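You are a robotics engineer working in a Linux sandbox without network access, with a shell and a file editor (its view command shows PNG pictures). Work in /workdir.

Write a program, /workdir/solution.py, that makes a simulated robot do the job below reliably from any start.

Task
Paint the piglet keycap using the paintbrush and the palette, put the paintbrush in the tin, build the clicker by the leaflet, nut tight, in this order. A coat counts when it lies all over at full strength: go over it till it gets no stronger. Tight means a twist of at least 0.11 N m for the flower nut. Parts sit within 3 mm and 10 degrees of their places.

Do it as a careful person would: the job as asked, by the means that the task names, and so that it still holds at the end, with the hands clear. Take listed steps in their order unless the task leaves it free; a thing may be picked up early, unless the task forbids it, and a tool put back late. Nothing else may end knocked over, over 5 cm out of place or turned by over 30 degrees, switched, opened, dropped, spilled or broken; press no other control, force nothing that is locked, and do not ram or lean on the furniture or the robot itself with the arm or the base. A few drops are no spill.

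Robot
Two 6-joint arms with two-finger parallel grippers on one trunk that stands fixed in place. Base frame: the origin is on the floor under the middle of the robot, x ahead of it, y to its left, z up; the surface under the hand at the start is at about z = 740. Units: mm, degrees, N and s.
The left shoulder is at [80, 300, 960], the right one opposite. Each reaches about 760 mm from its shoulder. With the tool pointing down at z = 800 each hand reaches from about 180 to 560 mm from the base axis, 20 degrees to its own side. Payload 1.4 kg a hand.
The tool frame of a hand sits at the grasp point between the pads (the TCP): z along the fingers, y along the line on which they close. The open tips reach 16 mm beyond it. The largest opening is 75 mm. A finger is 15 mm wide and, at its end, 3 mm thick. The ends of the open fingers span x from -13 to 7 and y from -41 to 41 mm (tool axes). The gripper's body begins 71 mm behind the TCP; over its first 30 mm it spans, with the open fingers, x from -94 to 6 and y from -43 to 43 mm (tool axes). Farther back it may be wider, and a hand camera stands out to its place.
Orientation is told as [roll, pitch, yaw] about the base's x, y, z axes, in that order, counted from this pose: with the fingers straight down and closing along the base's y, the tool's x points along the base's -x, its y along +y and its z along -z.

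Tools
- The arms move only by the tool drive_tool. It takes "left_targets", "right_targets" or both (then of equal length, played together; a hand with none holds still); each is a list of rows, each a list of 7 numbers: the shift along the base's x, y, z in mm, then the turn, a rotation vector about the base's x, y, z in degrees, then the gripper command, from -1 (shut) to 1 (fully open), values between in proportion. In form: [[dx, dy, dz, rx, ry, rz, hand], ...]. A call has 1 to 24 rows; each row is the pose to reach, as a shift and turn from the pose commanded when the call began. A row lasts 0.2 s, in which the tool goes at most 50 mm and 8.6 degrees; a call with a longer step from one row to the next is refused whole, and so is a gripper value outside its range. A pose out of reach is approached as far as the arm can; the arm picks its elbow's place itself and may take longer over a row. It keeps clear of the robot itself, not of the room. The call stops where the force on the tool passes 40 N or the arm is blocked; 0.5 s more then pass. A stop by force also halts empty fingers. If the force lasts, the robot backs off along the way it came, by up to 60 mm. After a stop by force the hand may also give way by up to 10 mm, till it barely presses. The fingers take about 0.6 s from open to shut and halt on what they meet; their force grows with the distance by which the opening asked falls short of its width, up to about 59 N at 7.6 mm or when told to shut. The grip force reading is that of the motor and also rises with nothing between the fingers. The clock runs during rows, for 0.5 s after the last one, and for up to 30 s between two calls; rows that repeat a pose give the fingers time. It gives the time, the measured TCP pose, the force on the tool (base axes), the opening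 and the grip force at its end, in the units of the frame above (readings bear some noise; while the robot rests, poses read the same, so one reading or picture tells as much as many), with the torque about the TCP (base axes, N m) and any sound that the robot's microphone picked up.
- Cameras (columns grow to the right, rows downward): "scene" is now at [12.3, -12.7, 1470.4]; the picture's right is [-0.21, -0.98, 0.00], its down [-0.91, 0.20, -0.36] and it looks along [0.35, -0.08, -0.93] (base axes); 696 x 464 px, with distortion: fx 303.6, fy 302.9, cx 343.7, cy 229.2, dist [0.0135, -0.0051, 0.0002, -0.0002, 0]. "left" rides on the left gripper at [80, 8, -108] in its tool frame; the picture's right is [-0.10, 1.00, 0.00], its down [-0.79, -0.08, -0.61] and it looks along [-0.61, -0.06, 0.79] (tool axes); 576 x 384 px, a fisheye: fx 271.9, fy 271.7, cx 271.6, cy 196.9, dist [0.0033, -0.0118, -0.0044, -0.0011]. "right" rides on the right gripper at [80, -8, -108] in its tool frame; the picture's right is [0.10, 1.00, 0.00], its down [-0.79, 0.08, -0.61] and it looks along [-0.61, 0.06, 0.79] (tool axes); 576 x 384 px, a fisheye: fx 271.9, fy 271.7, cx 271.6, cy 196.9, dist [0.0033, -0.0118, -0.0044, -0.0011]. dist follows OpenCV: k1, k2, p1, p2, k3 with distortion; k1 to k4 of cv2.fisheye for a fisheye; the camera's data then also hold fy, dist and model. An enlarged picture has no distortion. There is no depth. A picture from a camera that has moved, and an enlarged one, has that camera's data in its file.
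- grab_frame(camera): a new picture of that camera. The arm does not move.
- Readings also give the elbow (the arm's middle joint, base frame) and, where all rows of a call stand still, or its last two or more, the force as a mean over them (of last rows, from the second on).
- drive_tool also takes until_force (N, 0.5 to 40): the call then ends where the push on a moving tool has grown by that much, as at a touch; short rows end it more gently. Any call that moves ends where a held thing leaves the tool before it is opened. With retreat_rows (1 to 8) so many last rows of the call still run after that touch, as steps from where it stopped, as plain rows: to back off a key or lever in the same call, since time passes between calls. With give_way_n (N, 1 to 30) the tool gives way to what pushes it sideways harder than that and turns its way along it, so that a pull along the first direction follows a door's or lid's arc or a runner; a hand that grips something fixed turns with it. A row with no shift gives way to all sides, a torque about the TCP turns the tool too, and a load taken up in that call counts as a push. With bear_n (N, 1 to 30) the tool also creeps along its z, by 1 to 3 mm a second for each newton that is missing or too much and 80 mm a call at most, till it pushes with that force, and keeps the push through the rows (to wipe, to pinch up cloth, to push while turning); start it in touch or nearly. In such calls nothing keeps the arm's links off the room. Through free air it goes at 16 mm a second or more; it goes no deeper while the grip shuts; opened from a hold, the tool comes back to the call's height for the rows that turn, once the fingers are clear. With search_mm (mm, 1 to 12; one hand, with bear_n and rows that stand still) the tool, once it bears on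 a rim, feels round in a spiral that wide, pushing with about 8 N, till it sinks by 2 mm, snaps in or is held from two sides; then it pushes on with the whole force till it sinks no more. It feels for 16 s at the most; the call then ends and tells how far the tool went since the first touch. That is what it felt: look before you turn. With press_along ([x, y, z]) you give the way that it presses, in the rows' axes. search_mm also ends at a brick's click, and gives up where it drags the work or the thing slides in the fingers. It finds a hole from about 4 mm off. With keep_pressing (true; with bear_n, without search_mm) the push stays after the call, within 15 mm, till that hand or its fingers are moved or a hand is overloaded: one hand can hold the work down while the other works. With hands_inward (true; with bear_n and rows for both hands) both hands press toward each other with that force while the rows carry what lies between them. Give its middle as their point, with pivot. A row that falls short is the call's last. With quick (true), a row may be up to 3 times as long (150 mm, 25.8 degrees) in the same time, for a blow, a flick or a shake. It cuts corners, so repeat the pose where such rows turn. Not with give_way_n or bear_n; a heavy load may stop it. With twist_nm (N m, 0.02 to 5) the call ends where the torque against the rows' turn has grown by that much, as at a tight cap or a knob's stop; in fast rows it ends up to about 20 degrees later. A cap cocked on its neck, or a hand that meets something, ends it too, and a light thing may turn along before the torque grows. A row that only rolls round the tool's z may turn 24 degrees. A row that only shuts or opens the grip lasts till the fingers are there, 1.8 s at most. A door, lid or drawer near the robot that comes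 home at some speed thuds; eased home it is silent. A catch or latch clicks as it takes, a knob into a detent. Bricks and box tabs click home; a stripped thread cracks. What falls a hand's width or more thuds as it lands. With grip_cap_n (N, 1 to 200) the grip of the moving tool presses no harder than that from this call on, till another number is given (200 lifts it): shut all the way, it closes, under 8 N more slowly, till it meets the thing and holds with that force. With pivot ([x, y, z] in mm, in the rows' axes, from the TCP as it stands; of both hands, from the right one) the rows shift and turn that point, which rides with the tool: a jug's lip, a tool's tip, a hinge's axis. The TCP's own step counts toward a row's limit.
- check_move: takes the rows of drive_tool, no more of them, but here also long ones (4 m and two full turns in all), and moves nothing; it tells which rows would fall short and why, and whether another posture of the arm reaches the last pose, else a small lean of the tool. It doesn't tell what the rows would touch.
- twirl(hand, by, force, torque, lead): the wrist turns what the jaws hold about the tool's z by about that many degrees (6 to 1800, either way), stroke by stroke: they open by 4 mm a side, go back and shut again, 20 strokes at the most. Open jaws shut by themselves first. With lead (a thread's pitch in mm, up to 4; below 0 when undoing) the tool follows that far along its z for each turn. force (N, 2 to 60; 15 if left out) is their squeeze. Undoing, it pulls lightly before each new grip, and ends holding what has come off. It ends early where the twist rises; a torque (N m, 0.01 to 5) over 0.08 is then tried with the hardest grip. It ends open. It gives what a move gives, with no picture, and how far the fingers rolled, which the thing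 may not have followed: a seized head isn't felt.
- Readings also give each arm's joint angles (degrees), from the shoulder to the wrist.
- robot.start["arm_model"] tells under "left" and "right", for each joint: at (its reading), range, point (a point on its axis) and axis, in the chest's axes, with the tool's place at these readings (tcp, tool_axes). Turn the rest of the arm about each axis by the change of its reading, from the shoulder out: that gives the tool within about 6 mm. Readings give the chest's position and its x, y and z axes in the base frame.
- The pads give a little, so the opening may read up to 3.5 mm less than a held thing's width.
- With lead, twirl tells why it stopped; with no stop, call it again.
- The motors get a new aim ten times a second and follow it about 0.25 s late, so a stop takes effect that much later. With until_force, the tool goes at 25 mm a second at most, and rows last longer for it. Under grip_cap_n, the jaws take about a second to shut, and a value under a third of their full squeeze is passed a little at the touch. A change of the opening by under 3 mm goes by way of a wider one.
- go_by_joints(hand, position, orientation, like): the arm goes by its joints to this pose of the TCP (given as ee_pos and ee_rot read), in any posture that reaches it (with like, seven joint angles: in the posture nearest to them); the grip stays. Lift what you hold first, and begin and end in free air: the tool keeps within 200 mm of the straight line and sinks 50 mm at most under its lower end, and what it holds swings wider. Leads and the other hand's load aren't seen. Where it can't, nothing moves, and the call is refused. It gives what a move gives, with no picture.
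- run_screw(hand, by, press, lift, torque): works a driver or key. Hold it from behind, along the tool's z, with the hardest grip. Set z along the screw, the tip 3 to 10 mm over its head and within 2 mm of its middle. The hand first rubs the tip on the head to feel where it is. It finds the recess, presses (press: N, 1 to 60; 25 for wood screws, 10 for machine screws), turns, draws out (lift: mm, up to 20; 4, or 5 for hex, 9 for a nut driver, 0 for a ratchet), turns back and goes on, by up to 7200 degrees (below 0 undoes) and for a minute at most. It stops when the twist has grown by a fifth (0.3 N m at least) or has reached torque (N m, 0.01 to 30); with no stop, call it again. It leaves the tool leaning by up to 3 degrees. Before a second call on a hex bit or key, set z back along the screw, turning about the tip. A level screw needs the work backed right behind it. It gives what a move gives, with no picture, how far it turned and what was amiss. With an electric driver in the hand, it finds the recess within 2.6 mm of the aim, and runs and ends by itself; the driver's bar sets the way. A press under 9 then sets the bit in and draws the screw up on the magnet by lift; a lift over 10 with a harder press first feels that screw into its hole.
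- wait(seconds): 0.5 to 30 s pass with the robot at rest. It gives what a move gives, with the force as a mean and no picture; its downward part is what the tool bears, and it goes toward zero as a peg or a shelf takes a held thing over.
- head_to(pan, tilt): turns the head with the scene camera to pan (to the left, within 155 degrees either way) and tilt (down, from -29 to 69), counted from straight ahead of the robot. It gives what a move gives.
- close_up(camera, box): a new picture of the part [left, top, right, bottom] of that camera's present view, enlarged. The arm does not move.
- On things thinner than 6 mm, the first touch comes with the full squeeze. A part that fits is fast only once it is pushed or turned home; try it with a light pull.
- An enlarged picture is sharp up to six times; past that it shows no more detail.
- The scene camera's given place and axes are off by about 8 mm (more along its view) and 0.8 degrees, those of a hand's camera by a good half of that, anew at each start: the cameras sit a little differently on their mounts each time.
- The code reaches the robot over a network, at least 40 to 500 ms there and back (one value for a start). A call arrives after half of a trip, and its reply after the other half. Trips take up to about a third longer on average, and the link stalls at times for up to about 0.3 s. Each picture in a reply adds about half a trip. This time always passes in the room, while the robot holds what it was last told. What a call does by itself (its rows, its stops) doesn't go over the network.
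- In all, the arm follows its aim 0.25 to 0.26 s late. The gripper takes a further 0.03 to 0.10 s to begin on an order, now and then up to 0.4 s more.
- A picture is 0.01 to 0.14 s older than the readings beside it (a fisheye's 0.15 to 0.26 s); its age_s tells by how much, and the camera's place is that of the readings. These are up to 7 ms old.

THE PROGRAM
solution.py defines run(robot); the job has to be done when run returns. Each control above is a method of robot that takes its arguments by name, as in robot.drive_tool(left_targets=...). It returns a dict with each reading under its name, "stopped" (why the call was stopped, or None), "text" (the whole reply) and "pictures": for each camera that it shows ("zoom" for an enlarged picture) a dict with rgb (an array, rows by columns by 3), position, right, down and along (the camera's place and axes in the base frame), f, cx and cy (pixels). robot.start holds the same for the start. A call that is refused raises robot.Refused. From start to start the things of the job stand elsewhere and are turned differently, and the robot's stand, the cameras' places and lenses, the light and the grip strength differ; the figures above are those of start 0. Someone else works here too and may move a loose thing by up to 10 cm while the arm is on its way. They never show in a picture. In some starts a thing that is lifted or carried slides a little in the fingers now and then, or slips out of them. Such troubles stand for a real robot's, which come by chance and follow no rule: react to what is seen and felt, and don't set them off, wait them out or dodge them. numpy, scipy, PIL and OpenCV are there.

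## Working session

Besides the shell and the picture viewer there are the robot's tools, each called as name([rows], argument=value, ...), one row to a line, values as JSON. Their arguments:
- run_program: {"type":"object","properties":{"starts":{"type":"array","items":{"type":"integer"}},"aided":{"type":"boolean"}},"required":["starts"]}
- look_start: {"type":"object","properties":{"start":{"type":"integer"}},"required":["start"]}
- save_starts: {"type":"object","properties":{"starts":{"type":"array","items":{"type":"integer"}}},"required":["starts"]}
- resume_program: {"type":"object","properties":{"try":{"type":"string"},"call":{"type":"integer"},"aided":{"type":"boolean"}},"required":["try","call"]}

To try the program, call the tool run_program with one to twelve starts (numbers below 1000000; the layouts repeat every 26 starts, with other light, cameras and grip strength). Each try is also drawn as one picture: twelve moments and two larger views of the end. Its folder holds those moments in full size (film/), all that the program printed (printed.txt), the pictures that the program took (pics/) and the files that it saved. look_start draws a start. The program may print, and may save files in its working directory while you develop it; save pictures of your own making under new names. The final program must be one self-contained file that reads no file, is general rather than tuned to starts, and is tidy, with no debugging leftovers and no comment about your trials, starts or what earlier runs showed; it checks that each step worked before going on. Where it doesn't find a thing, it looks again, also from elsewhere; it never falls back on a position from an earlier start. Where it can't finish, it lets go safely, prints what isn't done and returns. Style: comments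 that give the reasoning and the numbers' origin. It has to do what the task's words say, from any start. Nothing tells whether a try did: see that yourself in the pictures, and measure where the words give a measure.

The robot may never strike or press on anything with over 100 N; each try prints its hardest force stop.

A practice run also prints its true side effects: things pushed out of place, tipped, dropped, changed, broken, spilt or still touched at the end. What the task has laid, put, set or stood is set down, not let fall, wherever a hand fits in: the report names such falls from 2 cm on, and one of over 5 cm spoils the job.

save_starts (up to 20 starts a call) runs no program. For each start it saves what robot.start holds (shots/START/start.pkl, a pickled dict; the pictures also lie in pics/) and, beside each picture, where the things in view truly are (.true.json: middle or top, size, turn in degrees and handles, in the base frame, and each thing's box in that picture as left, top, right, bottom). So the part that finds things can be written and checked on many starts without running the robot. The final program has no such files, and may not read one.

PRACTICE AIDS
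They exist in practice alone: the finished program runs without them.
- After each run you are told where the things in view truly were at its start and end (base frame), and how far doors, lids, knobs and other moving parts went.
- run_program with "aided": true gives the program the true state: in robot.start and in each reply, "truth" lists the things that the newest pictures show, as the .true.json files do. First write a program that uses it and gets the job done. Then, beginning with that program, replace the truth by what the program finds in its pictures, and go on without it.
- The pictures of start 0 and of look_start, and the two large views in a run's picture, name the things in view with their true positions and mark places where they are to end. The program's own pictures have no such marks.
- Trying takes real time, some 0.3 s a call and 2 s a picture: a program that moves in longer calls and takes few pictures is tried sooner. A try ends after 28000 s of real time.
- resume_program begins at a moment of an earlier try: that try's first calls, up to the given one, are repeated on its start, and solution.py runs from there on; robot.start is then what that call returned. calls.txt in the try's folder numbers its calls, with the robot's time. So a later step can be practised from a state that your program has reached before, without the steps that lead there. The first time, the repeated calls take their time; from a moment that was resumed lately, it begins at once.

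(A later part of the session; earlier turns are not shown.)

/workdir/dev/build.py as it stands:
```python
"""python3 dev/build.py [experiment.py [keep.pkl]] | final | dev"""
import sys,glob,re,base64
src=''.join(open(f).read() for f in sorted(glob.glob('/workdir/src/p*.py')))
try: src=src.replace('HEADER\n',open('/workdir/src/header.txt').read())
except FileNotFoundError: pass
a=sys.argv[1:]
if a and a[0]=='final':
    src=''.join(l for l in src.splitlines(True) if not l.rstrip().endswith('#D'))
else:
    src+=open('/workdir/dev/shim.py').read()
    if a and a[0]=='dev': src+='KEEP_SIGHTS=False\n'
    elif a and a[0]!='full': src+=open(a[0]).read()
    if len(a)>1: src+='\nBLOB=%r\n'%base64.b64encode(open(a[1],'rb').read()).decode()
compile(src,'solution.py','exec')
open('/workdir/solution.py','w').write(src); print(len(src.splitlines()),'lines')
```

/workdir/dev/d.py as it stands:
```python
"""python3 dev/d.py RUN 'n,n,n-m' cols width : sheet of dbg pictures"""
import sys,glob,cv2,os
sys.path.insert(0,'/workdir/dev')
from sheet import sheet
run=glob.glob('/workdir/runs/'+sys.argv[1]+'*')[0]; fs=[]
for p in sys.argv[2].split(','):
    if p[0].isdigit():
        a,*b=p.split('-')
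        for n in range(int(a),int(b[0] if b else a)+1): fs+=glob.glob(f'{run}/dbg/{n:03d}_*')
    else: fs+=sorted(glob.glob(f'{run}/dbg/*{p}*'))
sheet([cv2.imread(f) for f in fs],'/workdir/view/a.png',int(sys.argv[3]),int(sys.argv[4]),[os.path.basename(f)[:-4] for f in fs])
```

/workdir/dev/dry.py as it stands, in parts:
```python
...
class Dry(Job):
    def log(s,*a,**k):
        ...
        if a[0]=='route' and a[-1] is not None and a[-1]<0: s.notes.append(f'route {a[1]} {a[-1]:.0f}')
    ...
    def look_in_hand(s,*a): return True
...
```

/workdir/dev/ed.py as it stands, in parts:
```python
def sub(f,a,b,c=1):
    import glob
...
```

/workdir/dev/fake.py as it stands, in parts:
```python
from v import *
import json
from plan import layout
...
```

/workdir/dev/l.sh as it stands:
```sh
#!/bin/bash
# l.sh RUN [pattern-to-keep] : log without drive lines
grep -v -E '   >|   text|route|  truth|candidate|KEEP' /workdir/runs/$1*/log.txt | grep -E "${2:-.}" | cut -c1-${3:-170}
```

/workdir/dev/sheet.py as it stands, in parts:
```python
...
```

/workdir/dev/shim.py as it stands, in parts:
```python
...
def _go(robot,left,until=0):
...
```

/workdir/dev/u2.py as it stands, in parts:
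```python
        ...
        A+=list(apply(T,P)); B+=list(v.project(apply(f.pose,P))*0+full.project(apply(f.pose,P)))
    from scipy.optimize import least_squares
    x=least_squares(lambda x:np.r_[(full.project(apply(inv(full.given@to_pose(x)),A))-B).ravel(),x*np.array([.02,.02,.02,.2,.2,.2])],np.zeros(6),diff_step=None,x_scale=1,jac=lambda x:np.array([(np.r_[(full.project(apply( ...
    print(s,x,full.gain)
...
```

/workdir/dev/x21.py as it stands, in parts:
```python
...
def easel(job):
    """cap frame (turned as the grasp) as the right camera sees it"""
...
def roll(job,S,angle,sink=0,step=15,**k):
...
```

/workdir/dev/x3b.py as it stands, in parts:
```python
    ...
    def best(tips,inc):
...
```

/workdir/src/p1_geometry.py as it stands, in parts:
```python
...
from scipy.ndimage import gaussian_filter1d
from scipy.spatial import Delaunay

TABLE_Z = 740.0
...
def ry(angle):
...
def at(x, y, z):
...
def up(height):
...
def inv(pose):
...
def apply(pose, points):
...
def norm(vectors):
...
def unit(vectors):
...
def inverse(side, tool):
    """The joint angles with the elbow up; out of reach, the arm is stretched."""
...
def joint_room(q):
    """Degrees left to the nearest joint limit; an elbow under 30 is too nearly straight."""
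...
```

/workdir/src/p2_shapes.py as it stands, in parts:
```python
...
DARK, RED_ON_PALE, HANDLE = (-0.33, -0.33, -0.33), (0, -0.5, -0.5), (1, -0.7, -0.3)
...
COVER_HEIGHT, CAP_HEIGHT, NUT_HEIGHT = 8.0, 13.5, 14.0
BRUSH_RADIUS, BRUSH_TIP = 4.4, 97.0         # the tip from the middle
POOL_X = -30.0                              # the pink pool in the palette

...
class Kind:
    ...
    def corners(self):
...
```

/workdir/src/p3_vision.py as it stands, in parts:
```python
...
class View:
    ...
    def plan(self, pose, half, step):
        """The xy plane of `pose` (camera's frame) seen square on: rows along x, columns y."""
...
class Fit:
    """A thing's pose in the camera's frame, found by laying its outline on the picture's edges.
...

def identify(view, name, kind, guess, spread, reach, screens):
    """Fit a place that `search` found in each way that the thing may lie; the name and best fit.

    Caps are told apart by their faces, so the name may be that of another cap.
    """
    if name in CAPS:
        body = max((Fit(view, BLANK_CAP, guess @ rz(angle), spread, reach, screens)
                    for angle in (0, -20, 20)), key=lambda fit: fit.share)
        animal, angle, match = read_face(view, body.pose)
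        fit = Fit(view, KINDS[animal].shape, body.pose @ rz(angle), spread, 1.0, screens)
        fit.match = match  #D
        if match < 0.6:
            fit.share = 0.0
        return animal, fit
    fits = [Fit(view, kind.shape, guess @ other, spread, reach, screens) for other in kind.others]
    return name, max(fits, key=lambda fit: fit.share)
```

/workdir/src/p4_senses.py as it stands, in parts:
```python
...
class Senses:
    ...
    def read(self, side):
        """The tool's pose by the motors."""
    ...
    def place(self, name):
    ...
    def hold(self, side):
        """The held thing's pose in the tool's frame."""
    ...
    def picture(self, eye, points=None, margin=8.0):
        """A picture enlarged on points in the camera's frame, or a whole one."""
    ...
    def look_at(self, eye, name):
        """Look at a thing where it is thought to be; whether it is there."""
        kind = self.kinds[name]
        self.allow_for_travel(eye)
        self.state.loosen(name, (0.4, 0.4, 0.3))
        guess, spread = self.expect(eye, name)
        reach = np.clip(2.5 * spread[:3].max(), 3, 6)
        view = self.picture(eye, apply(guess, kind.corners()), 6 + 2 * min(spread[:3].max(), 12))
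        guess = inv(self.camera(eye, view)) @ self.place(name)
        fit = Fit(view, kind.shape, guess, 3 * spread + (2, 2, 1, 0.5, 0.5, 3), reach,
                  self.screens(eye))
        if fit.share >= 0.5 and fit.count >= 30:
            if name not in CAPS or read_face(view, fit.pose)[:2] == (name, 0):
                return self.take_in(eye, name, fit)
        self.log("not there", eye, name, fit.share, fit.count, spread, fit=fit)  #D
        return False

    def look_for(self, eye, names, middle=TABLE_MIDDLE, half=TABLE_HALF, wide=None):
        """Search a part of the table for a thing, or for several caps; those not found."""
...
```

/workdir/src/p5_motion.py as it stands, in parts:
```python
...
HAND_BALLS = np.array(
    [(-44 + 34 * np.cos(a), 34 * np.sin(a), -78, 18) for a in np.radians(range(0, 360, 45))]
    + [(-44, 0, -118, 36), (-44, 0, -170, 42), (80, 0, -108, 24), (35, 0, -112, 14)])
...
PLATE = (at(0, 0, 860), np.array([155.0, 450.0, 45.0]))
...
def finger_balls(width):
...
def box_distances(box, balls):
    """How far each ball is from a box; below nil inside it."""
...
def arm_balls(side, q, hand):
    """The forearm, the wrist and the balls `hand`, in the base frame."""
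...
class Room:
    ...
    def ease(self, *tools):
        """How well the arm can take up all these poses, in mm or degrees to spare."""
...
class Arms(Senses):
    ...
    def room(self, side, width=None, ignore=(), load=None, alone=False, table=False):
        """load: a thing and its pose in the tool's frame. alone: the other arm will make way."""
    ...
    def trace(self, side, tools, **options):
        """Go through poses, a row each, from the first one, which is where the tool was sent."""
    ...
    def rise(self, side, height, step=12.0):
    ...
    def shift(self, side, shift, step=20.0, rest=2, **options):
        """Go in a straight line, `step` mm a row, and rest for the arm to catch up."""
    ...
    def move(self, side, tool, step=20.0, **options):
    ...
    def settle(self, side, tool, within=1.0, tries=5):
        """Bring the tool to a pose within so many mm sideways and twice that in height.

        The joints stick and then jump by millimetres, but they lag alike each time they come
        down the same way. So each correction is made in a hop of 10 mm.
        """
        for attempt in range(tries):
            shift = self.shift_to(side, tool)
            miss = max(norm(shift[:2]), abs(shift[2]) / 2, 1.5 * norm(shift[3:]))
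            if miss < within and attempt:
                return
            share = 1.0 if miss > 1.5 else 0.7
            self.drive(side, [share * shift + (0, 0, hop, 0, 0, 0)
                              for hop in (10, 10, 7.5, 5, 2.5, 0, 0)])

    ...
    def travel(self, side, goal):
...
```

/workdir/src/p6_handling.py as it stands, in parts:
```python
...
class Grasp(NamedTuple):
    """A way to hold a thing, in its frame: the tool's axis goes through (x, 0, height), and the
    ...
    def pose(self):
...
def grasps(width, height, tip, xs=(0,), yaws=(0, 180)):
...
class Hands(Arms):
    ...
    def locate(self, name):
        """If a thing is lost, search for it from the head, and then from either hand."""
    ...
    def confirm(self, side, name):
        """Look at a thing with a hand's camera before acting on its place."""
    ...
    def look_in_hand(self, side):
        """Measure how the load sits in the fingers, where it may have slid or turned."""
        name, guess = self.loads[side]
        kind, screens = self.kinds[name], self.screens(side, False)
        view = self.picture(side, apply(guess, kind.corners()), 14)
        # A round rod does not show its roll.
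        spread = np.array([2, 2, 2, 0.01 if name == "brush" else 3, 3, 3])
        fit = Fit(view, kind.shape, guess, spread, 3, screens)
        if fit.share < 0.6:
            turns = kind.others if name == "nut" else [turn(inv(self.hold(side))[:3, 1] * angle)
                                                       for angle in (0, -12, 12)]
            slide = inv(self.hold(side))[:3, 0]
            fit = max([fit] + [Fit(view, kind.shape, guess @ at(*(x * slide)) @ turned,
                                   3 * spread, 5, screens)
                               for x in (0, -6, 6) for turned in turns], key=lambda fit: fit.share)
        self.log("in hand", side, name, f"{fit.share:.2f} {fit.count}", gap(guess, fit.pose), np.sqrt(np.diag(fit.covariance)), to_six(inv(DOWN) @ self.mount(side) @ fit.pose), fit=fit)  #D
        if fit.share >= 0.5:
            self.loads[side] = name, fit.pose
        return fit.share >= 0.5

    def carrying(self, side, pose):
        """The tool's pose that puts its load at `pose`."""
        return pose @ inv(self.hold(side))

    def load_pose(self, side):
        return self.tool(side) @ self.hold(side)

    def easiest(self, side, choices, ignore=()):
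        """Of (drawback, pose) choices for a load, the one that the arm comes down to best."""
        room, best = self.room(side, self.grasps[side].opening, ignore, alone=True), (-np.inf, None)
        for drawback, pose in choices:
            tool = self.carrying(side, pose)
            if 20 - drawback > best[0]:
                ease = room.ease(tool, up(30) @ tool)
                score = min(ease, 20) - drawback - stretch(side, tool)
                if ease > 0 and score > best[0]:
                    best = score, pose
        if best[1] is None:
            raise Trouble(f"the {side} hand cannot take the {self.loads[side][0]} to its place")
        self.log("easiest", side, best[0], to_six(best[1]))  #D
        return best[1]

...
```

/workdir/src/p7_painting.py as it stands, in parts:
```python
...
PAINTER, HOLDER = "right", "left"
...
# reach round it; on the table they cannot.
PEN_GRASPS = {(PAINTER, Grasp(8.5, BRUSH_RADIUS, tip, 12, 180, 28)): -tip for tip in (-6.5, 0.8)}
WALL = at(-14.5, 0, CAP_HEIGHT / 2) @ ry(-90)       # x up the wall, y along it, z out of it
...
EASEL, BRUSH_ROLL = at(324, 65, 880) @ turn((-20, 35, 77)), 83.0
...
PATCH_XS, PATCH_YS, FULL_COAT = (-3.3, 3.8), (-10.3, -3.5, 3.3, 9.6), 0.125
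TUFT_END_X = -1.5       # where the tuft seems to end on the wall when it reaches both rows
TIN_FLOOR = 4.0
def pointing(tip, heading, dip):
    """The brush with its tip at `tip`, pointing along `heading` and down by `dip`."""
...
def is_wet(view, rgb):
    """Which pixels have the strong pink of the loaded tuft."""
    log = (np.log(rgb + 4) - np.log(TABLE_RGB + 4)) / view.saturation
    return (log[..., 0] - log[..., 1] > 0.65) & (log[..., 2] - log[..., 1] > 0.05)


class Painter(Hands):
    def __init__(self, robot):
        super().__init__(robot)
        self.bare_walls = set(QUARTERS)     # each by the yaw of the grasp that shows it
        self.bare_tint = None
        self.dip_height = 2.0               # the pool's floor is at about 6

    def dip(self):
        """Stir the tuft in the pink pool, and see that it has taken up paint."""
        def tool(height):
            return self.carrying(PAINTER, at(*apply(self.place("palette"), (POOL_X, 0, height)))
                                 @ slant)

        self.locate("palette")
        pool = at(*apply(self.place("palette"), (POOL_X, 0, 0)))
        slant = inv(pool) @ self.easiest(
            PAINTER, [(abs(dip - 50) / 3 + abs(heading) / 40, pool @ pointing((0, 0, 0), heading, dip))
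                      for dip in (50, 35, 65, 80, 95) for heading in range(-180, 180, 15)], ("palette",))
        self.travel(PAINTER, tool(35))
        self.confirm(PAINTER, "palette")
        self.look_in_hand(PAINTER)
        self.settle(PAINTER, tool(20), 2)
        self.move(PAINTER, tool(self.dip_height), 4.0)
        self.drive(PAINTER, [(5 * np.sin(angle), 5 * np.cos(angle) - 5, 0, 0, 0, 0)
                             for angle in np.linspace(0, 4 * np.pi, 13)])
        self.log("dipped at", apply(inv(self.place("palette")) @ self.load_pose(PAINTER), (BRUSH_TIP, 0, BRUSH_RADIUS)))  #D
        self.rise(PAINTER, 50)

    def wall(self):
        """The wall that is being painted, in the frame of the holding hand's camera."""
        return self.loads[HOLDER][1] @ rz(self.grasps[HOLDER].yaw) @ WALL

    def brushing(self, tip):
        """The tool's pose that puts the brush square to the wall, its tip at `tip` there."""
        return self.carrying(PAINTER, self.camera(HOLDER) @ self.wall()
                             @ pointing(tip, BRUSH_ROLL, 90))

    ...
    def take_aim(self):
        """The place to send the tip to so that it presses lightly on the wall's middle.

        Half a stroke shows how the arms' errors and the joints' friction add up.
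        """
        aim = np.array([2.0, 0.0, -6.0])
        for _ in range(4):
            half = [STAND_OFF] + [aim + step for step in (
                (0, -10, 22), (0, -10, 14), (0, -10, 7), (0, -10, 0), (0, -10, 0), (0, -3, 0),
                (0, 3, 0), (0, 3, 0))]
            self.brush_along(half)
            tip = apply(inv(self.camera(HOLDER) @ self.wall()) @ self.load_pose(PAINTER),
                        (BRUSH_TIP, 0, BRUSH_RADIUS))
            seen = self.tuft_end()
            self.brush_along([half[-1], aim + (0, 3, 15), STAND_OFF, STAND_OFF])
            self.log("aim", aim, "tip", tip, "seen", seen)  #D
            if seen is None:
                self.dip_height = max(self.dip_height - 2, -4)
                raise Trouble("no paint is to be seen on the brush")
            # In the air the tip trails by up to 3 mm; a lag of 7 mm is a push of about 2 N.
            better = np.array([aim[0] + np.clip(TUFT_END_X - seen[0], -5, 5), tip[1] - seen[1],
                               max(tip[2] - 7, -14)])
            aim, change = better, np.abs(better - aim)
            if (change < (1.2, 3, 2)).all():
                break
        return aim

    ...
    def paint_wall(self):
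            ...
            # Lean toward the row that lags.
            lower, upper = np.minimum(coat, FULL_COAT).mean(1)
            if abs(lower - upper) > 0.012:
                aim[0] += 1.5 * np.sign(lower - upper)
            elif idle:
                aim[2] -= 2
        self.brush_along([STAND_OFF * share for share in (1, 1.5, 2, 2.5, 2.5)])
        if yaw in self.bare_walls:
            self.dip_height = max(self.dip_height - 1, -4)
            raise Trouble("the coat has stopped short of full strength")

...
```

View /workdir/view/a.png

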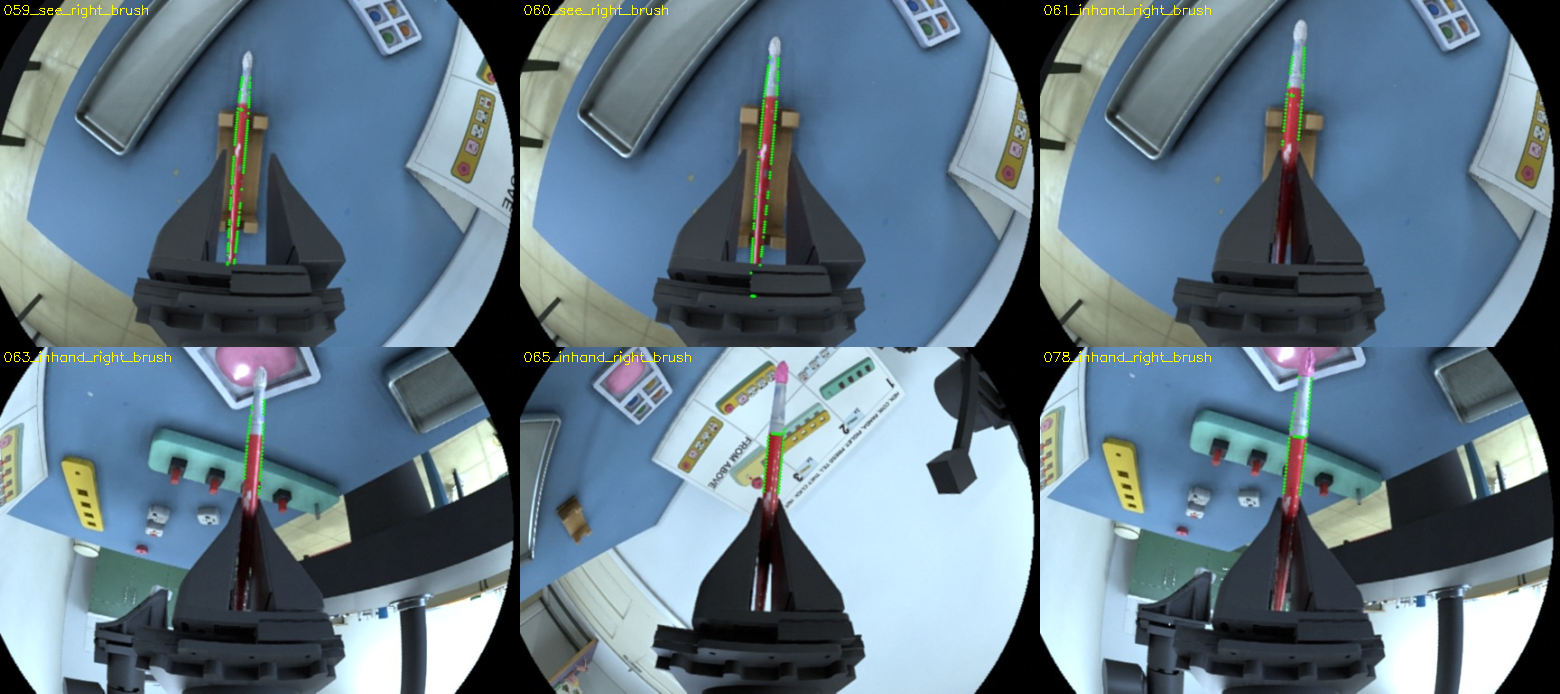

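```bash
cd /workdir; ls dev; grep -l EASEL dev/*.py; cat dev/dry.py; cat dev/ed.py
```

```text
build.py
caps.pkl
d.py
dry.py
e1.py
e2.py
e3.py
e4.py
e5.py
e6.py
ed.py
fake.py
fit0.py
l.sh
leaflets.json
lib.py
maps.py
plan.py
raw.py
sheet.py
shim.py
t1.py
t2.py
t3.py
t4.py
t5.py
t6.py
t7.py
tab.py
u1.py
u2.py
u3.py
u4.py
u5.py
u6.py
u7.py
u8.py
u9.py
v.py
w0.py
w1.py
w2.py
w3.py
x1.py
x10.py
x10b.py
x11.py
x11b.py
x12.py
x12b.py
x13.py
x13b.py
x14.py
x14b.py
x15.py
x15b.py
x16.py
x16b.py
x17.py
x17b.py
x18.py
x18b.py
x19.py
x19b.py
x2.py
x20.py
x20b.py
x21.py
x21b.py
x3.py
x3b.py
x4.py
x4b.py
x5.py
x5b.py
x6.py
x6b.py
x7.py
x7b.py
x8.py
x8b.py
x9.py
x9b.py
xlib.py
dev/x10.py
dev/x10b.py
dev/x11.py
dev/x12.py
dev/x13.py
dev/x14.py
dev/x15.py
dev/x16.py
dev/x17.py
dev/x18.py
dev/x19.py
dev/x20.py
dev/x21.py
dev/x5.py
dev/x5b.py
dev/x6.py
dev/x6b.py
dev/x7.py
dev/x8.py
dev/x9.py
dev/xlib.py
from fake import *
import copy,traceback
class Rob(FR):
    class Refused(Exception): pass
    def __init__(s,n):
        FR.__init__(s,n); s.r={k:v for k,v in s.start.items() if k!='pictures'}; s.calls=0; s.rows=0; s.job=None; s.want=0; s.turned=0
    def drive_tool(s,**k):
        s.calls+=1; s.r=dict(s.r); s.r['text']='snap'; s.r['stopped']=None
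        for side in SIDE:
            rows=k.get(side+'_targets')
            if rows is None: continue
            R=np.array(rows); s.rows+=len(R)
            if len(R)>24: raise Exception('too many rows')
            P=s.job.read(side); prev=P
            for row in R:
                Q=turn(row[3:6])@P; Q[:3,3]=P[:3,3]+row[:3]; d=shift_between(prev,Q); prev=Q
                if norm(d[:3])>50 or norm(d[3:])>8.6: raise Exception(f'long row {d}')
            M=(Q@inv(DOWN)); s.r[side+'_ee_pos']=Q[:3,3].copy()
            s.r[side+'_ee_rot']=np.degrees([np.arctan2(M[2,1],M[2,2]),-np.arcsin(M[2,0]),np.arctan2(M[1,0],M[0,0])])
            w=(R[-1,6]+1)*37.5
            if w>0: s.r[side+'_grip_width']=w
            elif s.r[side+'_grip_width']>s.want-.7 and side not in s.job.loads and not norm(R[:,:6]).any(): s.r[side+'_grip_width']=s.want-.7
            s.r[side+'_ft_torque']=[0,0,0]
            if 'twist_nm' in k:
                s.turned+=1; s.r[side+'_ft_torque']=[0,0,.4*(s.turned>2)]
        return s.r
    def head_to(s,**k): return s.r
class Dry(Job):
    def log(s,*a,**k):
        if a[0] in SHOW: s.notes.append(' '.join(f'{x:.0f}' if isinstance(x,float) else str(np.round(x).astype(int).tolist()) if isinstance(x,np.ndarray) else str(x) for x in a))
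        if a[0]=='route' and a[-1] is not None and a[-1]<0: s.notes.append(f'route {a[1]} {a[-1]:.0f}')
    def survey(s):
        s.table_top=s.find_table(s.lenses['scene'])
        for side in SIDE:
            s.openings[side]=69; s.move(side,parked(side))
    def look_at(s,*a): return True
    def look_for(s,*a,**k): return []
    def look_in_hand(s,*a): return True
    def find_fingers(s,*a): return True
    def grip(s,side,name,grasp): s.robot.want=grasp.width; s.log('grip',side[0],name,tuple(grasp)[3:],float(s.grasp_scores(name,s.place(name),[(side,grasp)]).get((side,grasp),-99))); Job.grip(s,side,name,grasp)
    def tints(s): return np.full((2,4),0. if s.bare_tint is None else .2)
    def tuft_end(s): return np.array([TUFT_END_X,0])
    def brush_is_in_tin(s): return True
    def part_height(s): return 0
    def find_part(s,side,name,guess): return s.seat('nut',27) if s.robot.turned else guess if name!='nut' else s.seat('nut',33)
    def leave(s,name,h): s.release('left'); s.add_part(name)
SHOW=set(os.environ.get('SHOW','site,relay,TROUBLE').split(','))
def dry(n):
    r=Rob(n); job=Dry(r); r.job=job; job.notes=[]; f=fake(n)
    for k in f.lifts: job.note_place(k,f.place(k),f.lifts[k])
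    if 'nut' not in f.lifts: job.note_place('nut',on_table(300,330,0))
    job.fixtures=f.fixtures; job.fixtures['wall']=job.place('leaflet')@at(300,0,0),np.array([100,900,900]); t=time.time(); ok=True
    for task,step in job.steps():
        try: step()
        except Trouble as e: job.notes.append(f'FAIL {task}: {e}'); ok=False; break
        except Exception: job.notes.append(traceback.format_exc()[-900:]); ok=False; break
    print(n,'OK' if ok else 'BAD',r.calls,r.rows,f'{time.time()-t:.0f}s',' | '.join(job.notes),flush=True)
    return job
if __name__=='__main__':
    from multiprocessing import Pool
    def one(n): dry(n)
    with Pool(2) as p: p.map(one,[int(a) for a in sys.argv[1:]] or range(26),1)
def sub(f,a,b,c=1):
    import glob
    f=glob.glob(f'/workdir/src/{f}*')[0] if not f.startswith(('/','dev/','src/')) else ('/workdir/'+f if not f.startswith('/') else f)
    s=open(f).read(); assert a in s,(f,a); assert c!=1 or s.count(a)==1,('many',f,a); open(f,'w').write(s.replace(a,b))
```

```bash
cd /workdir/dev; cat fake.py; cat > w4.py <<'E'
from fake import *
from scipy.optimize import minimize
def ev(x,easel,roll,verbose=False):
    g=Grasp(29,7,2,0,0,-15); L=easel@g.pose(); ql=inverse('left',L)
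    pen=Grasp(8.5,BRUSH_RADIUS,-6.5,x,180,28)
    other=arm_balls('left',ql,np.vstack([HAND_BALLS,finger_balls(29)]))
    out=[]
    for tip in [(0,0,60),(0,-20,-4),(0,20,-4)]:
        R=easel@WALL@pointing(tip,roll,90)@pen.pose(); q=inverse('right',R)
        b=arm_balls('right',q,np.vstack([HAND_BALLS,finger_balls(8.5)]))
        d=(norm(b[:,None,:3]-other[:,:3])-b[:,3:]-other[:,3])
        out.append((joint_room(q),d.min(),box_distances(PLATE,b).min(),(b[:,2]-b[:,3]).min()-TABLE_Z))
    out=np.array(out).min(0)
    if verbose: print(x,'left',np.round(ql),joint_room(ql),box_distances(PLATE,other).min(),'right',np.round(q),np.round(out))
    return out
for x in (12,20,25): ev(x,EASEL,BRUSH_ROLL,True)
E
python3 w4.py
```

```text
from v import *
import json
from plan import layout
class FR:
    def __init__(s,n): s.start=pickle.load(open(f'/workdir/shots/{n}/start.pkl','rb'))
def fake(n,cls=None,empty=False):
    job=(cls or Builder)(FR(n)); job.log=lambda *a,**k:None; T=layout(n)
    for k in TN:
        if TN[k] in T: job.note_place(k,tpose(T,k),17.6 if k=='brush' else 0)
    job.note_place('leaflet',on_table(*json.load(open('/workdir/dev/leaflets.json'))[str(n)],0))
    job.fixtures['rest']=job.place('brush')@at(-5,0,-5),np.array([55,20,13.])
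    job.table_top=np.vstack([apply(job.place(k),job.kinds[k].corners())[:,:2] for k in job.lifts])
    if empty: job.lifts={}; del job.fixtures['rest']
    return job
12 left [-23.  18. 110.  54. -23. 102.] 16.116346474051852 149.19379363399088 right [ 67.  -7. 141.   1. -49. -98.] [ 20.  46.  35. 188.]
20 left [-23.  18. 110.  54. -23. 102.] 16.116346474051852 149.19379363399088 right [ 68.  -5. 141.  -0. -50. -98.] [ 20.  43.  31. 183.]
25 left [-23.  18. 110.  54. -23. 102.] 16.116346474051852 149.19379363399088 right [ 68.  -4. 140.  -1. -50. -99.] [ 19.  41.  28. 180.]
```

```bash
cd /workdir/dev; cat > edit1.py <<'E'
from ed import sub
sub('p2','BRUSH_RADIUS, BRUSH_TIP = 4.4, 97.0         # the tip from the middle\n',
 'BRUSH_RADIUS, HANDLE_END, BRUSH_TIP = 4.4, 53.0, 97.0       # the last two from its middle\n')
sub('p3','''def identify(view''','''def brush_marks(view, pose):
    """Where the red handle and the wet tuft of the brush near `pose` end, in the camera's frame.

    Either is None if it does not show. The outline alone tells too little about the place
    lengthwise.
    """
    line = (pose @ at(BRUSH_TIP, 0, BRUSH_RADIUS)
            @ ry(np.degrees(BRUSH_RADIUS / (BRUSH_TIP - HANDLE_END))) @ at(-22, 0, 0))
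    rgb, points = view.plan(line, (42, 2), 0.25)
    drop = -gaussian_filter1d((rgb @ HANDLE).max(1), 4, order=1, mode="nearest")
    x = points[:, 0, 0]
    handle = (drop * (x < 0)).argmax()
    tuft = (drop * (x > x[handle] + 38)).argmax()
    brush_marks.debug = rgb, x[handle] + 75, x[tuft] + 75, drop[handle], drop[tuft]  #D
    # Red to grey or pink to blue is a drop of 10 or more a sample, a highlight's edge one of 3.
    return [apply(line, (x[end], 0, 0)) if drop[end] > 5 else None for end in (handle, tuft)]


def identify(view''')
sub('p4','''                  self.screens(eye))
        if fit.share >= 0.5 and fit.count >= 30:
            if name not''','''                  self.screens(eye))
        if name == "brush" and (end := brush_marks(view, fit.pose)[0]) is not None:
            slide = apply(inv(fit.pose), end)[0] - HANDLE_END
            fit = Fit(view, kind.shape, fit.pose @ at(slide, 0, 0), (1, 3, 3, 0.5, 1, 3), 1,
                      self.screens(eye))
            self.log("slide", slide, *brush_marks.debug[1:])  #D
        if fit.share >= 0.5 and fit.count >= 30:
            if name not''')
sub('p6','''        name, guess = self.loads[side]
        kind, screens = self.kinds[name], self.screens(side, False)
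        view = self.picture(side, apply(guess, kind.corners()), 14)
        # A round rod does not show its roll.
        spread = np.array([2, 2, 2, 0.01 if name == "brush" else 3, 3, 3])
''','''        name, guess = self.loads[side]
        if name == "brush":
            return self.look_at_brush(side)
        kind, screens = self.kinds[name], self.screens(side, False)
        view = self.picture(side, apply(guess, kind.corners()), 14)
        spread = np.array([2, 2, 2, 3, 3, 3])
''')
sub('p6','''            self.loads[side] = name, fit.pose
        return fit.share >= 0.5
''','''            self.loads[side] = name, fit.pose

    def look_at_brush(self, side):
        """The camera faces the brush square on: the handle's end shows how far it has slid, and
        the tuft's end how far it has swung about the grip."""
        _, guess = self.loads[side]
        marks = np.array([(HANDLE_END, 0, 2 * BRUSH_RADIUS), (BRUSH_TIP, 0, BRUSH_RADIUS)])
        view = self.picture(side, apply(guess, marks), 22)
        grip = at(self.grasps[side].x, 0, BRUSH_RADIUS)
        seen = brush_marks(view, guess)

        def moved(change):
            return guess @ grip @ ry(change[1]) @ at(change[0], 0, 0) @ inv(grip)

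        def misses(change):
            return np.hstack([0.05 * change] + [unit(apply(moved(change), mark)) * 150 - unit(end) * 150
                                                for mark, end in zip(marks, seen) if end is not None])

        change = least_squares(misses, (0.0, 0.0)).x
        self.loads[side] = "brush", moved(change)
        self.log("brush in hand", change, *brush_marks.debug[1:], apply(self.hold(side), marks[1]), view=view)  #D
''')
sub('p1','from scipy.spatial','from scipy.optimize import least_squares\nfrom scipy.spatial')
sub('p6','''    def easiest(self, side, choices, ignore=()):
        """Of (drawback, pose) choices for a load, the one that the arm comes down to best."""''',
'''    def easiest(self, side, choices, ignore=(), via=up(0)):
        """Of (drawback, pose) choices for a load, the one that the arm comes down to best.

        via: a further pose that the load takes on the way, in the frame of the last.
        """''')
sub('p6','ease = room.ease(tool, up(30) @ tool)','ease = room.ease(tool, up(30) @ tool, self.carrying(side, pose @ via))')
sub('p5','''                return
            share = 1.0 if miss > 1.5 else 0.7
''','''                return
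            if miss > 10:
                self.shift(side, shift, 10.0)
                continue
            share = 1.0 if miss > 1.5 else 0.7
''')
sub('p7','tip, 12, 180, 28)','tip, 22, 180, 28)')
sub('p7','(log[..., 0] - log[..., 1] > 0.65) & (log[..., 2] - log[..., 1] > 0.05)','(log[..., 0] - log[..., 1] > 0.45) & (log[..., 2] - log[..., 1] > 0)')
sub('p7','TUFT_END_X = -1.5 ','TUFT_END_X = 0.0  ')
s=open('/workdir/src/p7_painting.py').read()
a=s.index('    def dip(self):'); b=s.index('    def wall(self):')
s=s[:a]+'''    def dip(self):
        """Move the tuft about in the pink pool.

        A push of 4 N across its tip swings the brush in the fingers. So it goes in steeply,
        presses only just, and is moved the way that the fingers hold it best.
        """
        def pool(height=0.0):
            return at(*apply(self.place("palette"), (POOL_X, 0, height)))

        def tool(height, offset=up(0)):
            return self.carrying(PAINTER, pool(height) @ slant @ offset)

        self.locate("palette")
        ahead = at(-20, 0, 45)      # from here the hand's camera sees the palette
        slant = inv(pool()) @ self.easiest(
            PAINTER, [(abs(steep - 62) / 2 + abs(heading) / 40,
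                       pool() @ pointing((0, 0, 0), heading, steep))
                      for steep in (62, 75, 48, 35) for heading in range(-180, 180, 15)],
            ("palette",), ahead)
        self.travel(PAINTER, tool(10, ahead))
        self.confirm(PAINTER, "palette")
        self.look_in_hand(PAINTER)
        self.settle(PAINTER, tool(20), 2)
        self.move(PAINTER, tool(self.dip_height), 3.0)
        self.log("dipped at", apply(inv(self.place("palette")) @ self.load_pose(PAINTER), (BRUSH_TIP, 0, BRUSH_RADIUS)))  #D
        self.trace(PAINTER, [tool(0, at(0, y, 0)) for y in (0, 4, 8, 4, 0, -4, -8, -4, 0)])
        self.rise(PAINTER, 50)

'''+s[b:]
s=s.replace('self.dip_height = 2.0               # the pool\'s floor is at about 6','self.dip_height = 3.0               # the tuft meets the pool\'s floor at about 7')
s=s.replace('''        aim = np.array([2.0, 0.0, -6.0])''','''        aim = np.array([0.0, 0.0, -3.0])''')
s=s.replace('''            # In the air the tip trails by up to 3 mm; a lag of 7 mm is a push of about 2 N.''','''            # In the air the tip trails by up to 3 mm; a lag of 5 mm is a push of about 2 N.''')
s=s.replace('max(tip[2] - 7, -14)','max(tip[2] - 5.5, -14)')
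s=s.replace('max(self.dip_height - 2, -4)','max(self.dip_height - 2, -3)').replace('max(self.dip_height - 1, -4)','max(self.dip_height - 1, -3)')
open('/workdir/src/p7_painting.py','w').write(s)
E
python3 edit1.py; cat > x22.py <<'E'

def experiment(robot): _go(robot,15,11)
E
cd ..; python3 dev/build.py dev/x22.py runs/038_start25/keep_15.pkl; cd dev; OMP_NUM_THREADS=1 SHOW=none python3 dry.py 25 3
```

```text
2210 lines
3 OK 332 2956 11s 
25 OK 304 2797 14s route right -0
```

resume_program(try="038_start25", call=53, aided=true)

```text
start 25: the program ran to its end; ended at 521 s after 225 calls; force stops 0; side effects: ck piglet is still touched; ck brush is still touched; picture: runs/039_start25/film.png
truly, at the start (base frame, mm): paintbrush middle [385.0, -336.0, 762.0], turned 28.0 degrees; piglet keycap middle [383.0, 106.0, 747.0], turned -23.0 degrees; palette middle [410.0, -93.0, 745.0], turned -26.0 degrees; tin top [267.0, -255.0, 744.0], turned -94.0 degrees; clicker base middle [306.0, 28.0, 759.0], turned -169.0 degrees; clicker cover middle [473.0, 226.0, 744.0], turned -80.0 degrees; flower nut middle [343.0, 368.0, 747.0], turned -42.0 degrees; hen keycap middle [350.0, 240.0, 747.0], turned 10.0 degrees; cow keycap middle [361.0, 183.0, 747.0], turned -88.0 degrees; panda keycap middle [299.0, 140.0, 747.0], turned 128.0 degrees; brush rest middle [387.0, -340.0, 752.0], turned -62.0 degrees; tin middle [267.0, -255.0, 749.0], turned -94.0 degrees; first switch stem middle [383.0, 42.0, 774.0], slid to -0.0 (shut 0.0, open 3.0); second switch stem middle [345.0, 35.0, 774.0], slid to -0.0 (shut 0.0, open 3.0); third switch stem middle [308.0, 28.0, 774.0], slid to -0.0 (shut 0.0, open 3.0); fourth switch stem middle [271.0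, 21.0, 774.0], slid to -0.0 (shut 0.0, open 3.0)
truly, at the end (base frame, mm): paintbrush middle [367.0, -45.0, 881.0], turned -156.0 degrees; piglet keycap middle [331.0, 76.0, 885.0], turned 83.0 degrees; palette middle [406.0, -100.0, 745.0], turned -19.0 degrees; tin top [267.0, -255.0, 744.0], turned -94.0 degrees; clicker base middle [306.0, 28.0, 759.0], turned -169.0 degrees; clicker cover middle [453.0, 295.0, 744.0], turned -80.0 degrees; flower nut middle [343.0, 368.0, 747.0], turned -42.0 degrees; hen keycap middle [350.0, 240.0, 747.0], turned 10.0 degrees; cow keycap middle [361.0, 183.0, 747.0], turned -88.0 degrees; panda keycap middle [299.0, 140.0, 747.0], turned 128.0 degrees; second switch stem middle [345.0, 35.0, 774.0], slid to -0.0 (shut 0.0, open 3.0); first switch stem middle [383.0, 42.0, 774.0], slid to -0.0 (shut 0.0, open 3.0); third switch stem middle [308.0, 28.0, 774.0], slid to -0.0 (shut 0.0, open 3.0); fourth switch stem middle [271.0, 21.0, 774.0], slid to -0.0 (shut 0.0, open 3.0); tin middle [267.0, -255.0, 749.0], turned -94.0 degrees; leaflet middle [635.0, -25.0, 873.0], turned -90.0 degrees
truly, parts that move: first switch stem slides from 0 (shut) to 3 (open) mm: -0 at the start, -0 to -0 on the way, -0 at the end; second switch stem slides from 0 (shut) to 3 (open) mm: -0 at the start, -0 to -0 on the way, -0 at the end; third switch stem slides from 0 (shut) to 3 (open) mm: -0 at the start, -0 to -0 on the way, -0 at the end; fourth switch stem slides from 0 (shut) to 3 (open) mm: -0 at the start, -0 to -0 on the way, -0 at the end
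paint the piglet's third wall: the right arm has no free way
paint the piglet's third wall: the right arm has no free way
paint the piglet's third wall: the right arm has no free way
paint the piglet's third wall: the right arm has no free way
paint the piglet's third wall: the right arm has no free way
paint the piglet's third wall: the right arm has no free way
```

```bash
cd /workdir; dev/l.sh 039 'STEP|TROUBLE|brush in hand|slide|aim|dipped|coat|easiest|relay|palette|not there' 200 | head -90
```

```text
[0 58] STEP paint the piglet's first wall 
[0 58] relay piglet -1.01 11.16 [380. 120. 740.   0.   0. -90.] ('left', Grasp(width=29, height=7, tip=2, x=0, yaw=90, lean=0)) 
[29 99] slide -0.28 52.50 98.25 9.16 1.34 
[31 101] slide -0.28 52.50 97.75 10.02 1.50 
[36 109] brush in hand [0.95 0.08] 53.75 99.25 14.35 1.95 [67.37 -0.   40.82] #11
[37 111] easiest right 18.50 [353.2  -41.29 823.58  32.34  56.01 -53.82] 
[40 118] see right palette share 0.75 seen 0.65 chi 2 [ 1.63  0.75  1.94  0.25 -0.46 -0.3 ] [0.16 0.15 0.33 0.23 0.21 0.14] #12
[41 118] brush in hand [-0.03 -0.01] 52.75 92.50 13.11 0.42 [67.37 -0.04 40.73] #13
[44 125] dipped at [-30.65   0.48   7.11] 
[51 142] brush in hand [ 0.31 -1.62] 53.00 98.25 13.22 6.93 [68.61 -0.04 38.97] #15
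[56 149] aim [ 0.  0. -3.] tip [ 1.01 -4.59  1.78] seen [-8.5  -6.25] 
[59 152] aim [ 5.    1.66 -3.72] tip [ 5.31 -2.76  1.87] seen [-4.   -3.88] 
[62 156] aim [ 9.    1.12 -3.63] tip [ 9.74 -2.93  1.64] seen [ 0.25 -4.38] 
[65 167] coat 90 [ 8.75  1.45 -3.86] [40 38 -5 -4] [ 91 182  67  60] 0 
[68 177] coat 90 [ 7.25  1.45 -3.86] [57 53 54 49] [197 183  83  74] 0 
[71 188] coat 90 [ 5.75  1.45 -3.86] [ 73 157 164 145] [196 181 163 130] 0 
[74 199] coat 90 [ 4.25  1.45 -3.86] [163 158 165 147] [197 184 163 135] 0 
[77 210] coat 90 [ 4.25  1.45 -3.86] [162 158 164 147] [196 184 163 134] 1 
[78 211] STEP paint the piglet's second wall 
[78 211] relay piglet -inf 0 [380. 120. 740.   0.   0. 150.] ('left', Grasp(width=29, height=7, tip=2, x=0, yaw=90, lean=-15)) 
[98 251] easiest right 18.12 [365.09 -36.45 823.58  40.33  52.56 -67.12] 
[101 257] see right palette share 0.74 seen 0.71 chi 2 [-0.51 -0.68  0.26 -0.08 -0.04  0.3 ] [0.14 0.18 0.33 0.21 0.21 0.15] #30
[102 257] brush in hand [  2.71 -16.99] 52.75 107.75 13.92 5.15 [78.09 -0.05 18.28] #31
[104 262] dipped at [-31.55   2.24  10.33] 
[111 281] brush in hand [-2.97 13.94] 52.00 90.25 12.82 7.05 [70.24 -0.05 34.58] #33
[115 286] aim [ 0.  0. -3.] tip [-2.09  1.1  -3.61] seen [-7.  -2.5] 
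[118 290] aim [ 5.    3.6  -9.11] tip [ 5.29 -9.7  -3.57] seen [  1.5  -13.25] 
[121 294] aim [ 3.5   3.55 -9.07] tip [ 3.48 -9.84 -4.11] seen [  0.25 -13.25] 
[124 304] coat 270 [ 3.25  3.41 -9.61] [39 54 39 36] [45 42 28  5] 0 
[127 315] coat 270 [ 4.75  3.41 -9.61] [ 69 166 164  51] [44 55 42  5] 0 
[130 326] coat 270 [ 6.25  3.41 -9.61] [153 165 164  66] [74 69 56 41] 0 
[133 336] coat 270 [ 7.75  3.41 -9.61] [153 165 163 152] [159 149 142  55] 0 
[136 347] coat 270 [ 9.25  3.41 -9.61] [153 166 163 152] [158 149 142  69] 1 
[139 358] coat 270 [10.75  3.41 -9.61] [154 164 165 153] [161 149 142 131] 0 
[142 369] coat 270 [10.75  3.41 -9.61] [152 164 163 151] [158 149 141 129] 1 
[143 370] STEP paint the piglet's third wall 
[143 370] relay piglet -inf 0 [380. 120. 740.   0.   0.   0.] ('left', Grasp(width=29, height=7, tip=2, x=0, yaw=270, lean=-15)) 
[162 405] easiest right 18.12 [365.23 -36.39 823.58  40.33  52.56 -67.12] 
[165 411] see right palette share 0.74 seen 0.66 chi 1 [-0.01 -0.01  0.17  0.   -0.11  0.19] [0.14 0.19 0.33 0.21 0.23 0.17] #49
[166 411] brush in hand [  6.24 -22.92] 53.25 112.50 14.81 5.90 [82.58 -0.06  5.44] #50
[168 416] dipped at [-31.38   6.34  13.57] 
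[172 423] TROUBLE paint the piglet's third wall the right arm has no free way 
[172 423] STEP paint the piglet's third wall 
[173 429] easiest right 18.12 [365.35 -36.33 823.58  40.33  52.56 -67.12] 
[175 430] see right palette share 0.61 seen 0.15 chi 34 [ 0.16 -1.73  0.79 -0.77  0.16 -3.09] [2.62 3.14 2.45 0.95 0.88 1.24] #52
[176 430] brush in hand [-1.48 -0.37] 51.25 114.00 15.35 2.72 [81.09 -0.05  4.97] #53
[179 436] dipped at [-30.12   0.62   6.49] 
[183 444] TROUBLE paint the piglet's third wall the right arm has no free way 
[183 444] STEP paint the piglet's third wall 
[184 449] easiest right 18.12 [365.82 -37.   823.58  40.33  52.56 -67.12] 
[186 450] see right palette share 0.61 seen 0.18 chi 13 [ 2.41  0.54  1.38 -0.7  -0.13 -0.48] [2.57 3.16 2.39 0.92 0.83 1.19] #55
[187 450] brush in hand [-0.03 -0.02] 52.75 115.25 15.45 2.78 [81.05 -0.03  4.92] #56
[189 455] dipped at [-28.87   1.62   6.37] 
[193 463] TROUBLE paint the piglet's third wall the right arm has no free way 
[193 463] STEP paint the piglet's third wall 
[194 467] easiest right 18.12 [364.72 -37.95 823.58  40.33  52.56 -67.12] 
[196 468] see right palette share 0.60 seen 0.19 chi 7 [ 1.58 -0.31  0.52 -0.4   0.06 -0.74] [2.38 3.13 2.2  0.88 0.78 1.15] #58
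[197 468] brush in hand [-0.03 -0.02] 52.75 115.25 15.65 2.79 [81.02 -0.03  4.89] #59
[199 473] dipped at [-27.99   1.36   6.72] 
[203 481] TROUBLE paint the piglet's third wall the right arm has no free way 
[203 481] STEP paint the piglet's third wall 
[204 486] easiest right 18.12 [364.05 -38.12 823.58  40.33  52.56 -67.12] 
[206 487] see right palette share 0.62 seen 0.17 chi 4 [ 1.14 -0.08  0.76 -0.32  0.07 -0.56] [2.32 2.99 2.16 0.9  0.81 1.17] #61
[207 487] brush in hand [-0.03 -0.02] 52.75 115.50 15.71 2.82 [80.99 -0.02  4.87] #62
[210 494] dipped at [-31.19   1.95   6.81] 
[214 501] TROUBLE paint the piglet's third wall the right arm has no free way 
[214 501] STEP paint the piglet's third wall 
[215 506] easiest right 18.12 [363.61 -38.4  823.58  40.33  52.56 -67.12] 
[217 507] see right palette share 0.59 seen 0.17 chi 4 [ 0.32 -0.57  1.2  -0.44  0.05 -0.08] [2.22 2.93 2.11 0.89 0.78 1.13] #64
[218 507] brush in hand [0.21 0.03] 53.00 115.50 15.88 2.90 [81.18 -0.02  4.93] #65
[221 514] dipped at [-31.25  -0.03   6.98] 
[225 521] TROUBLE paint the piglet's third wall the right arm has no free way 
```

```bash
cd /workdir; python3 dev/d.py 039 '11,13,15,31,33,50,17,18,19,35,36,37' 6 300
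```

```text
(no output)
```

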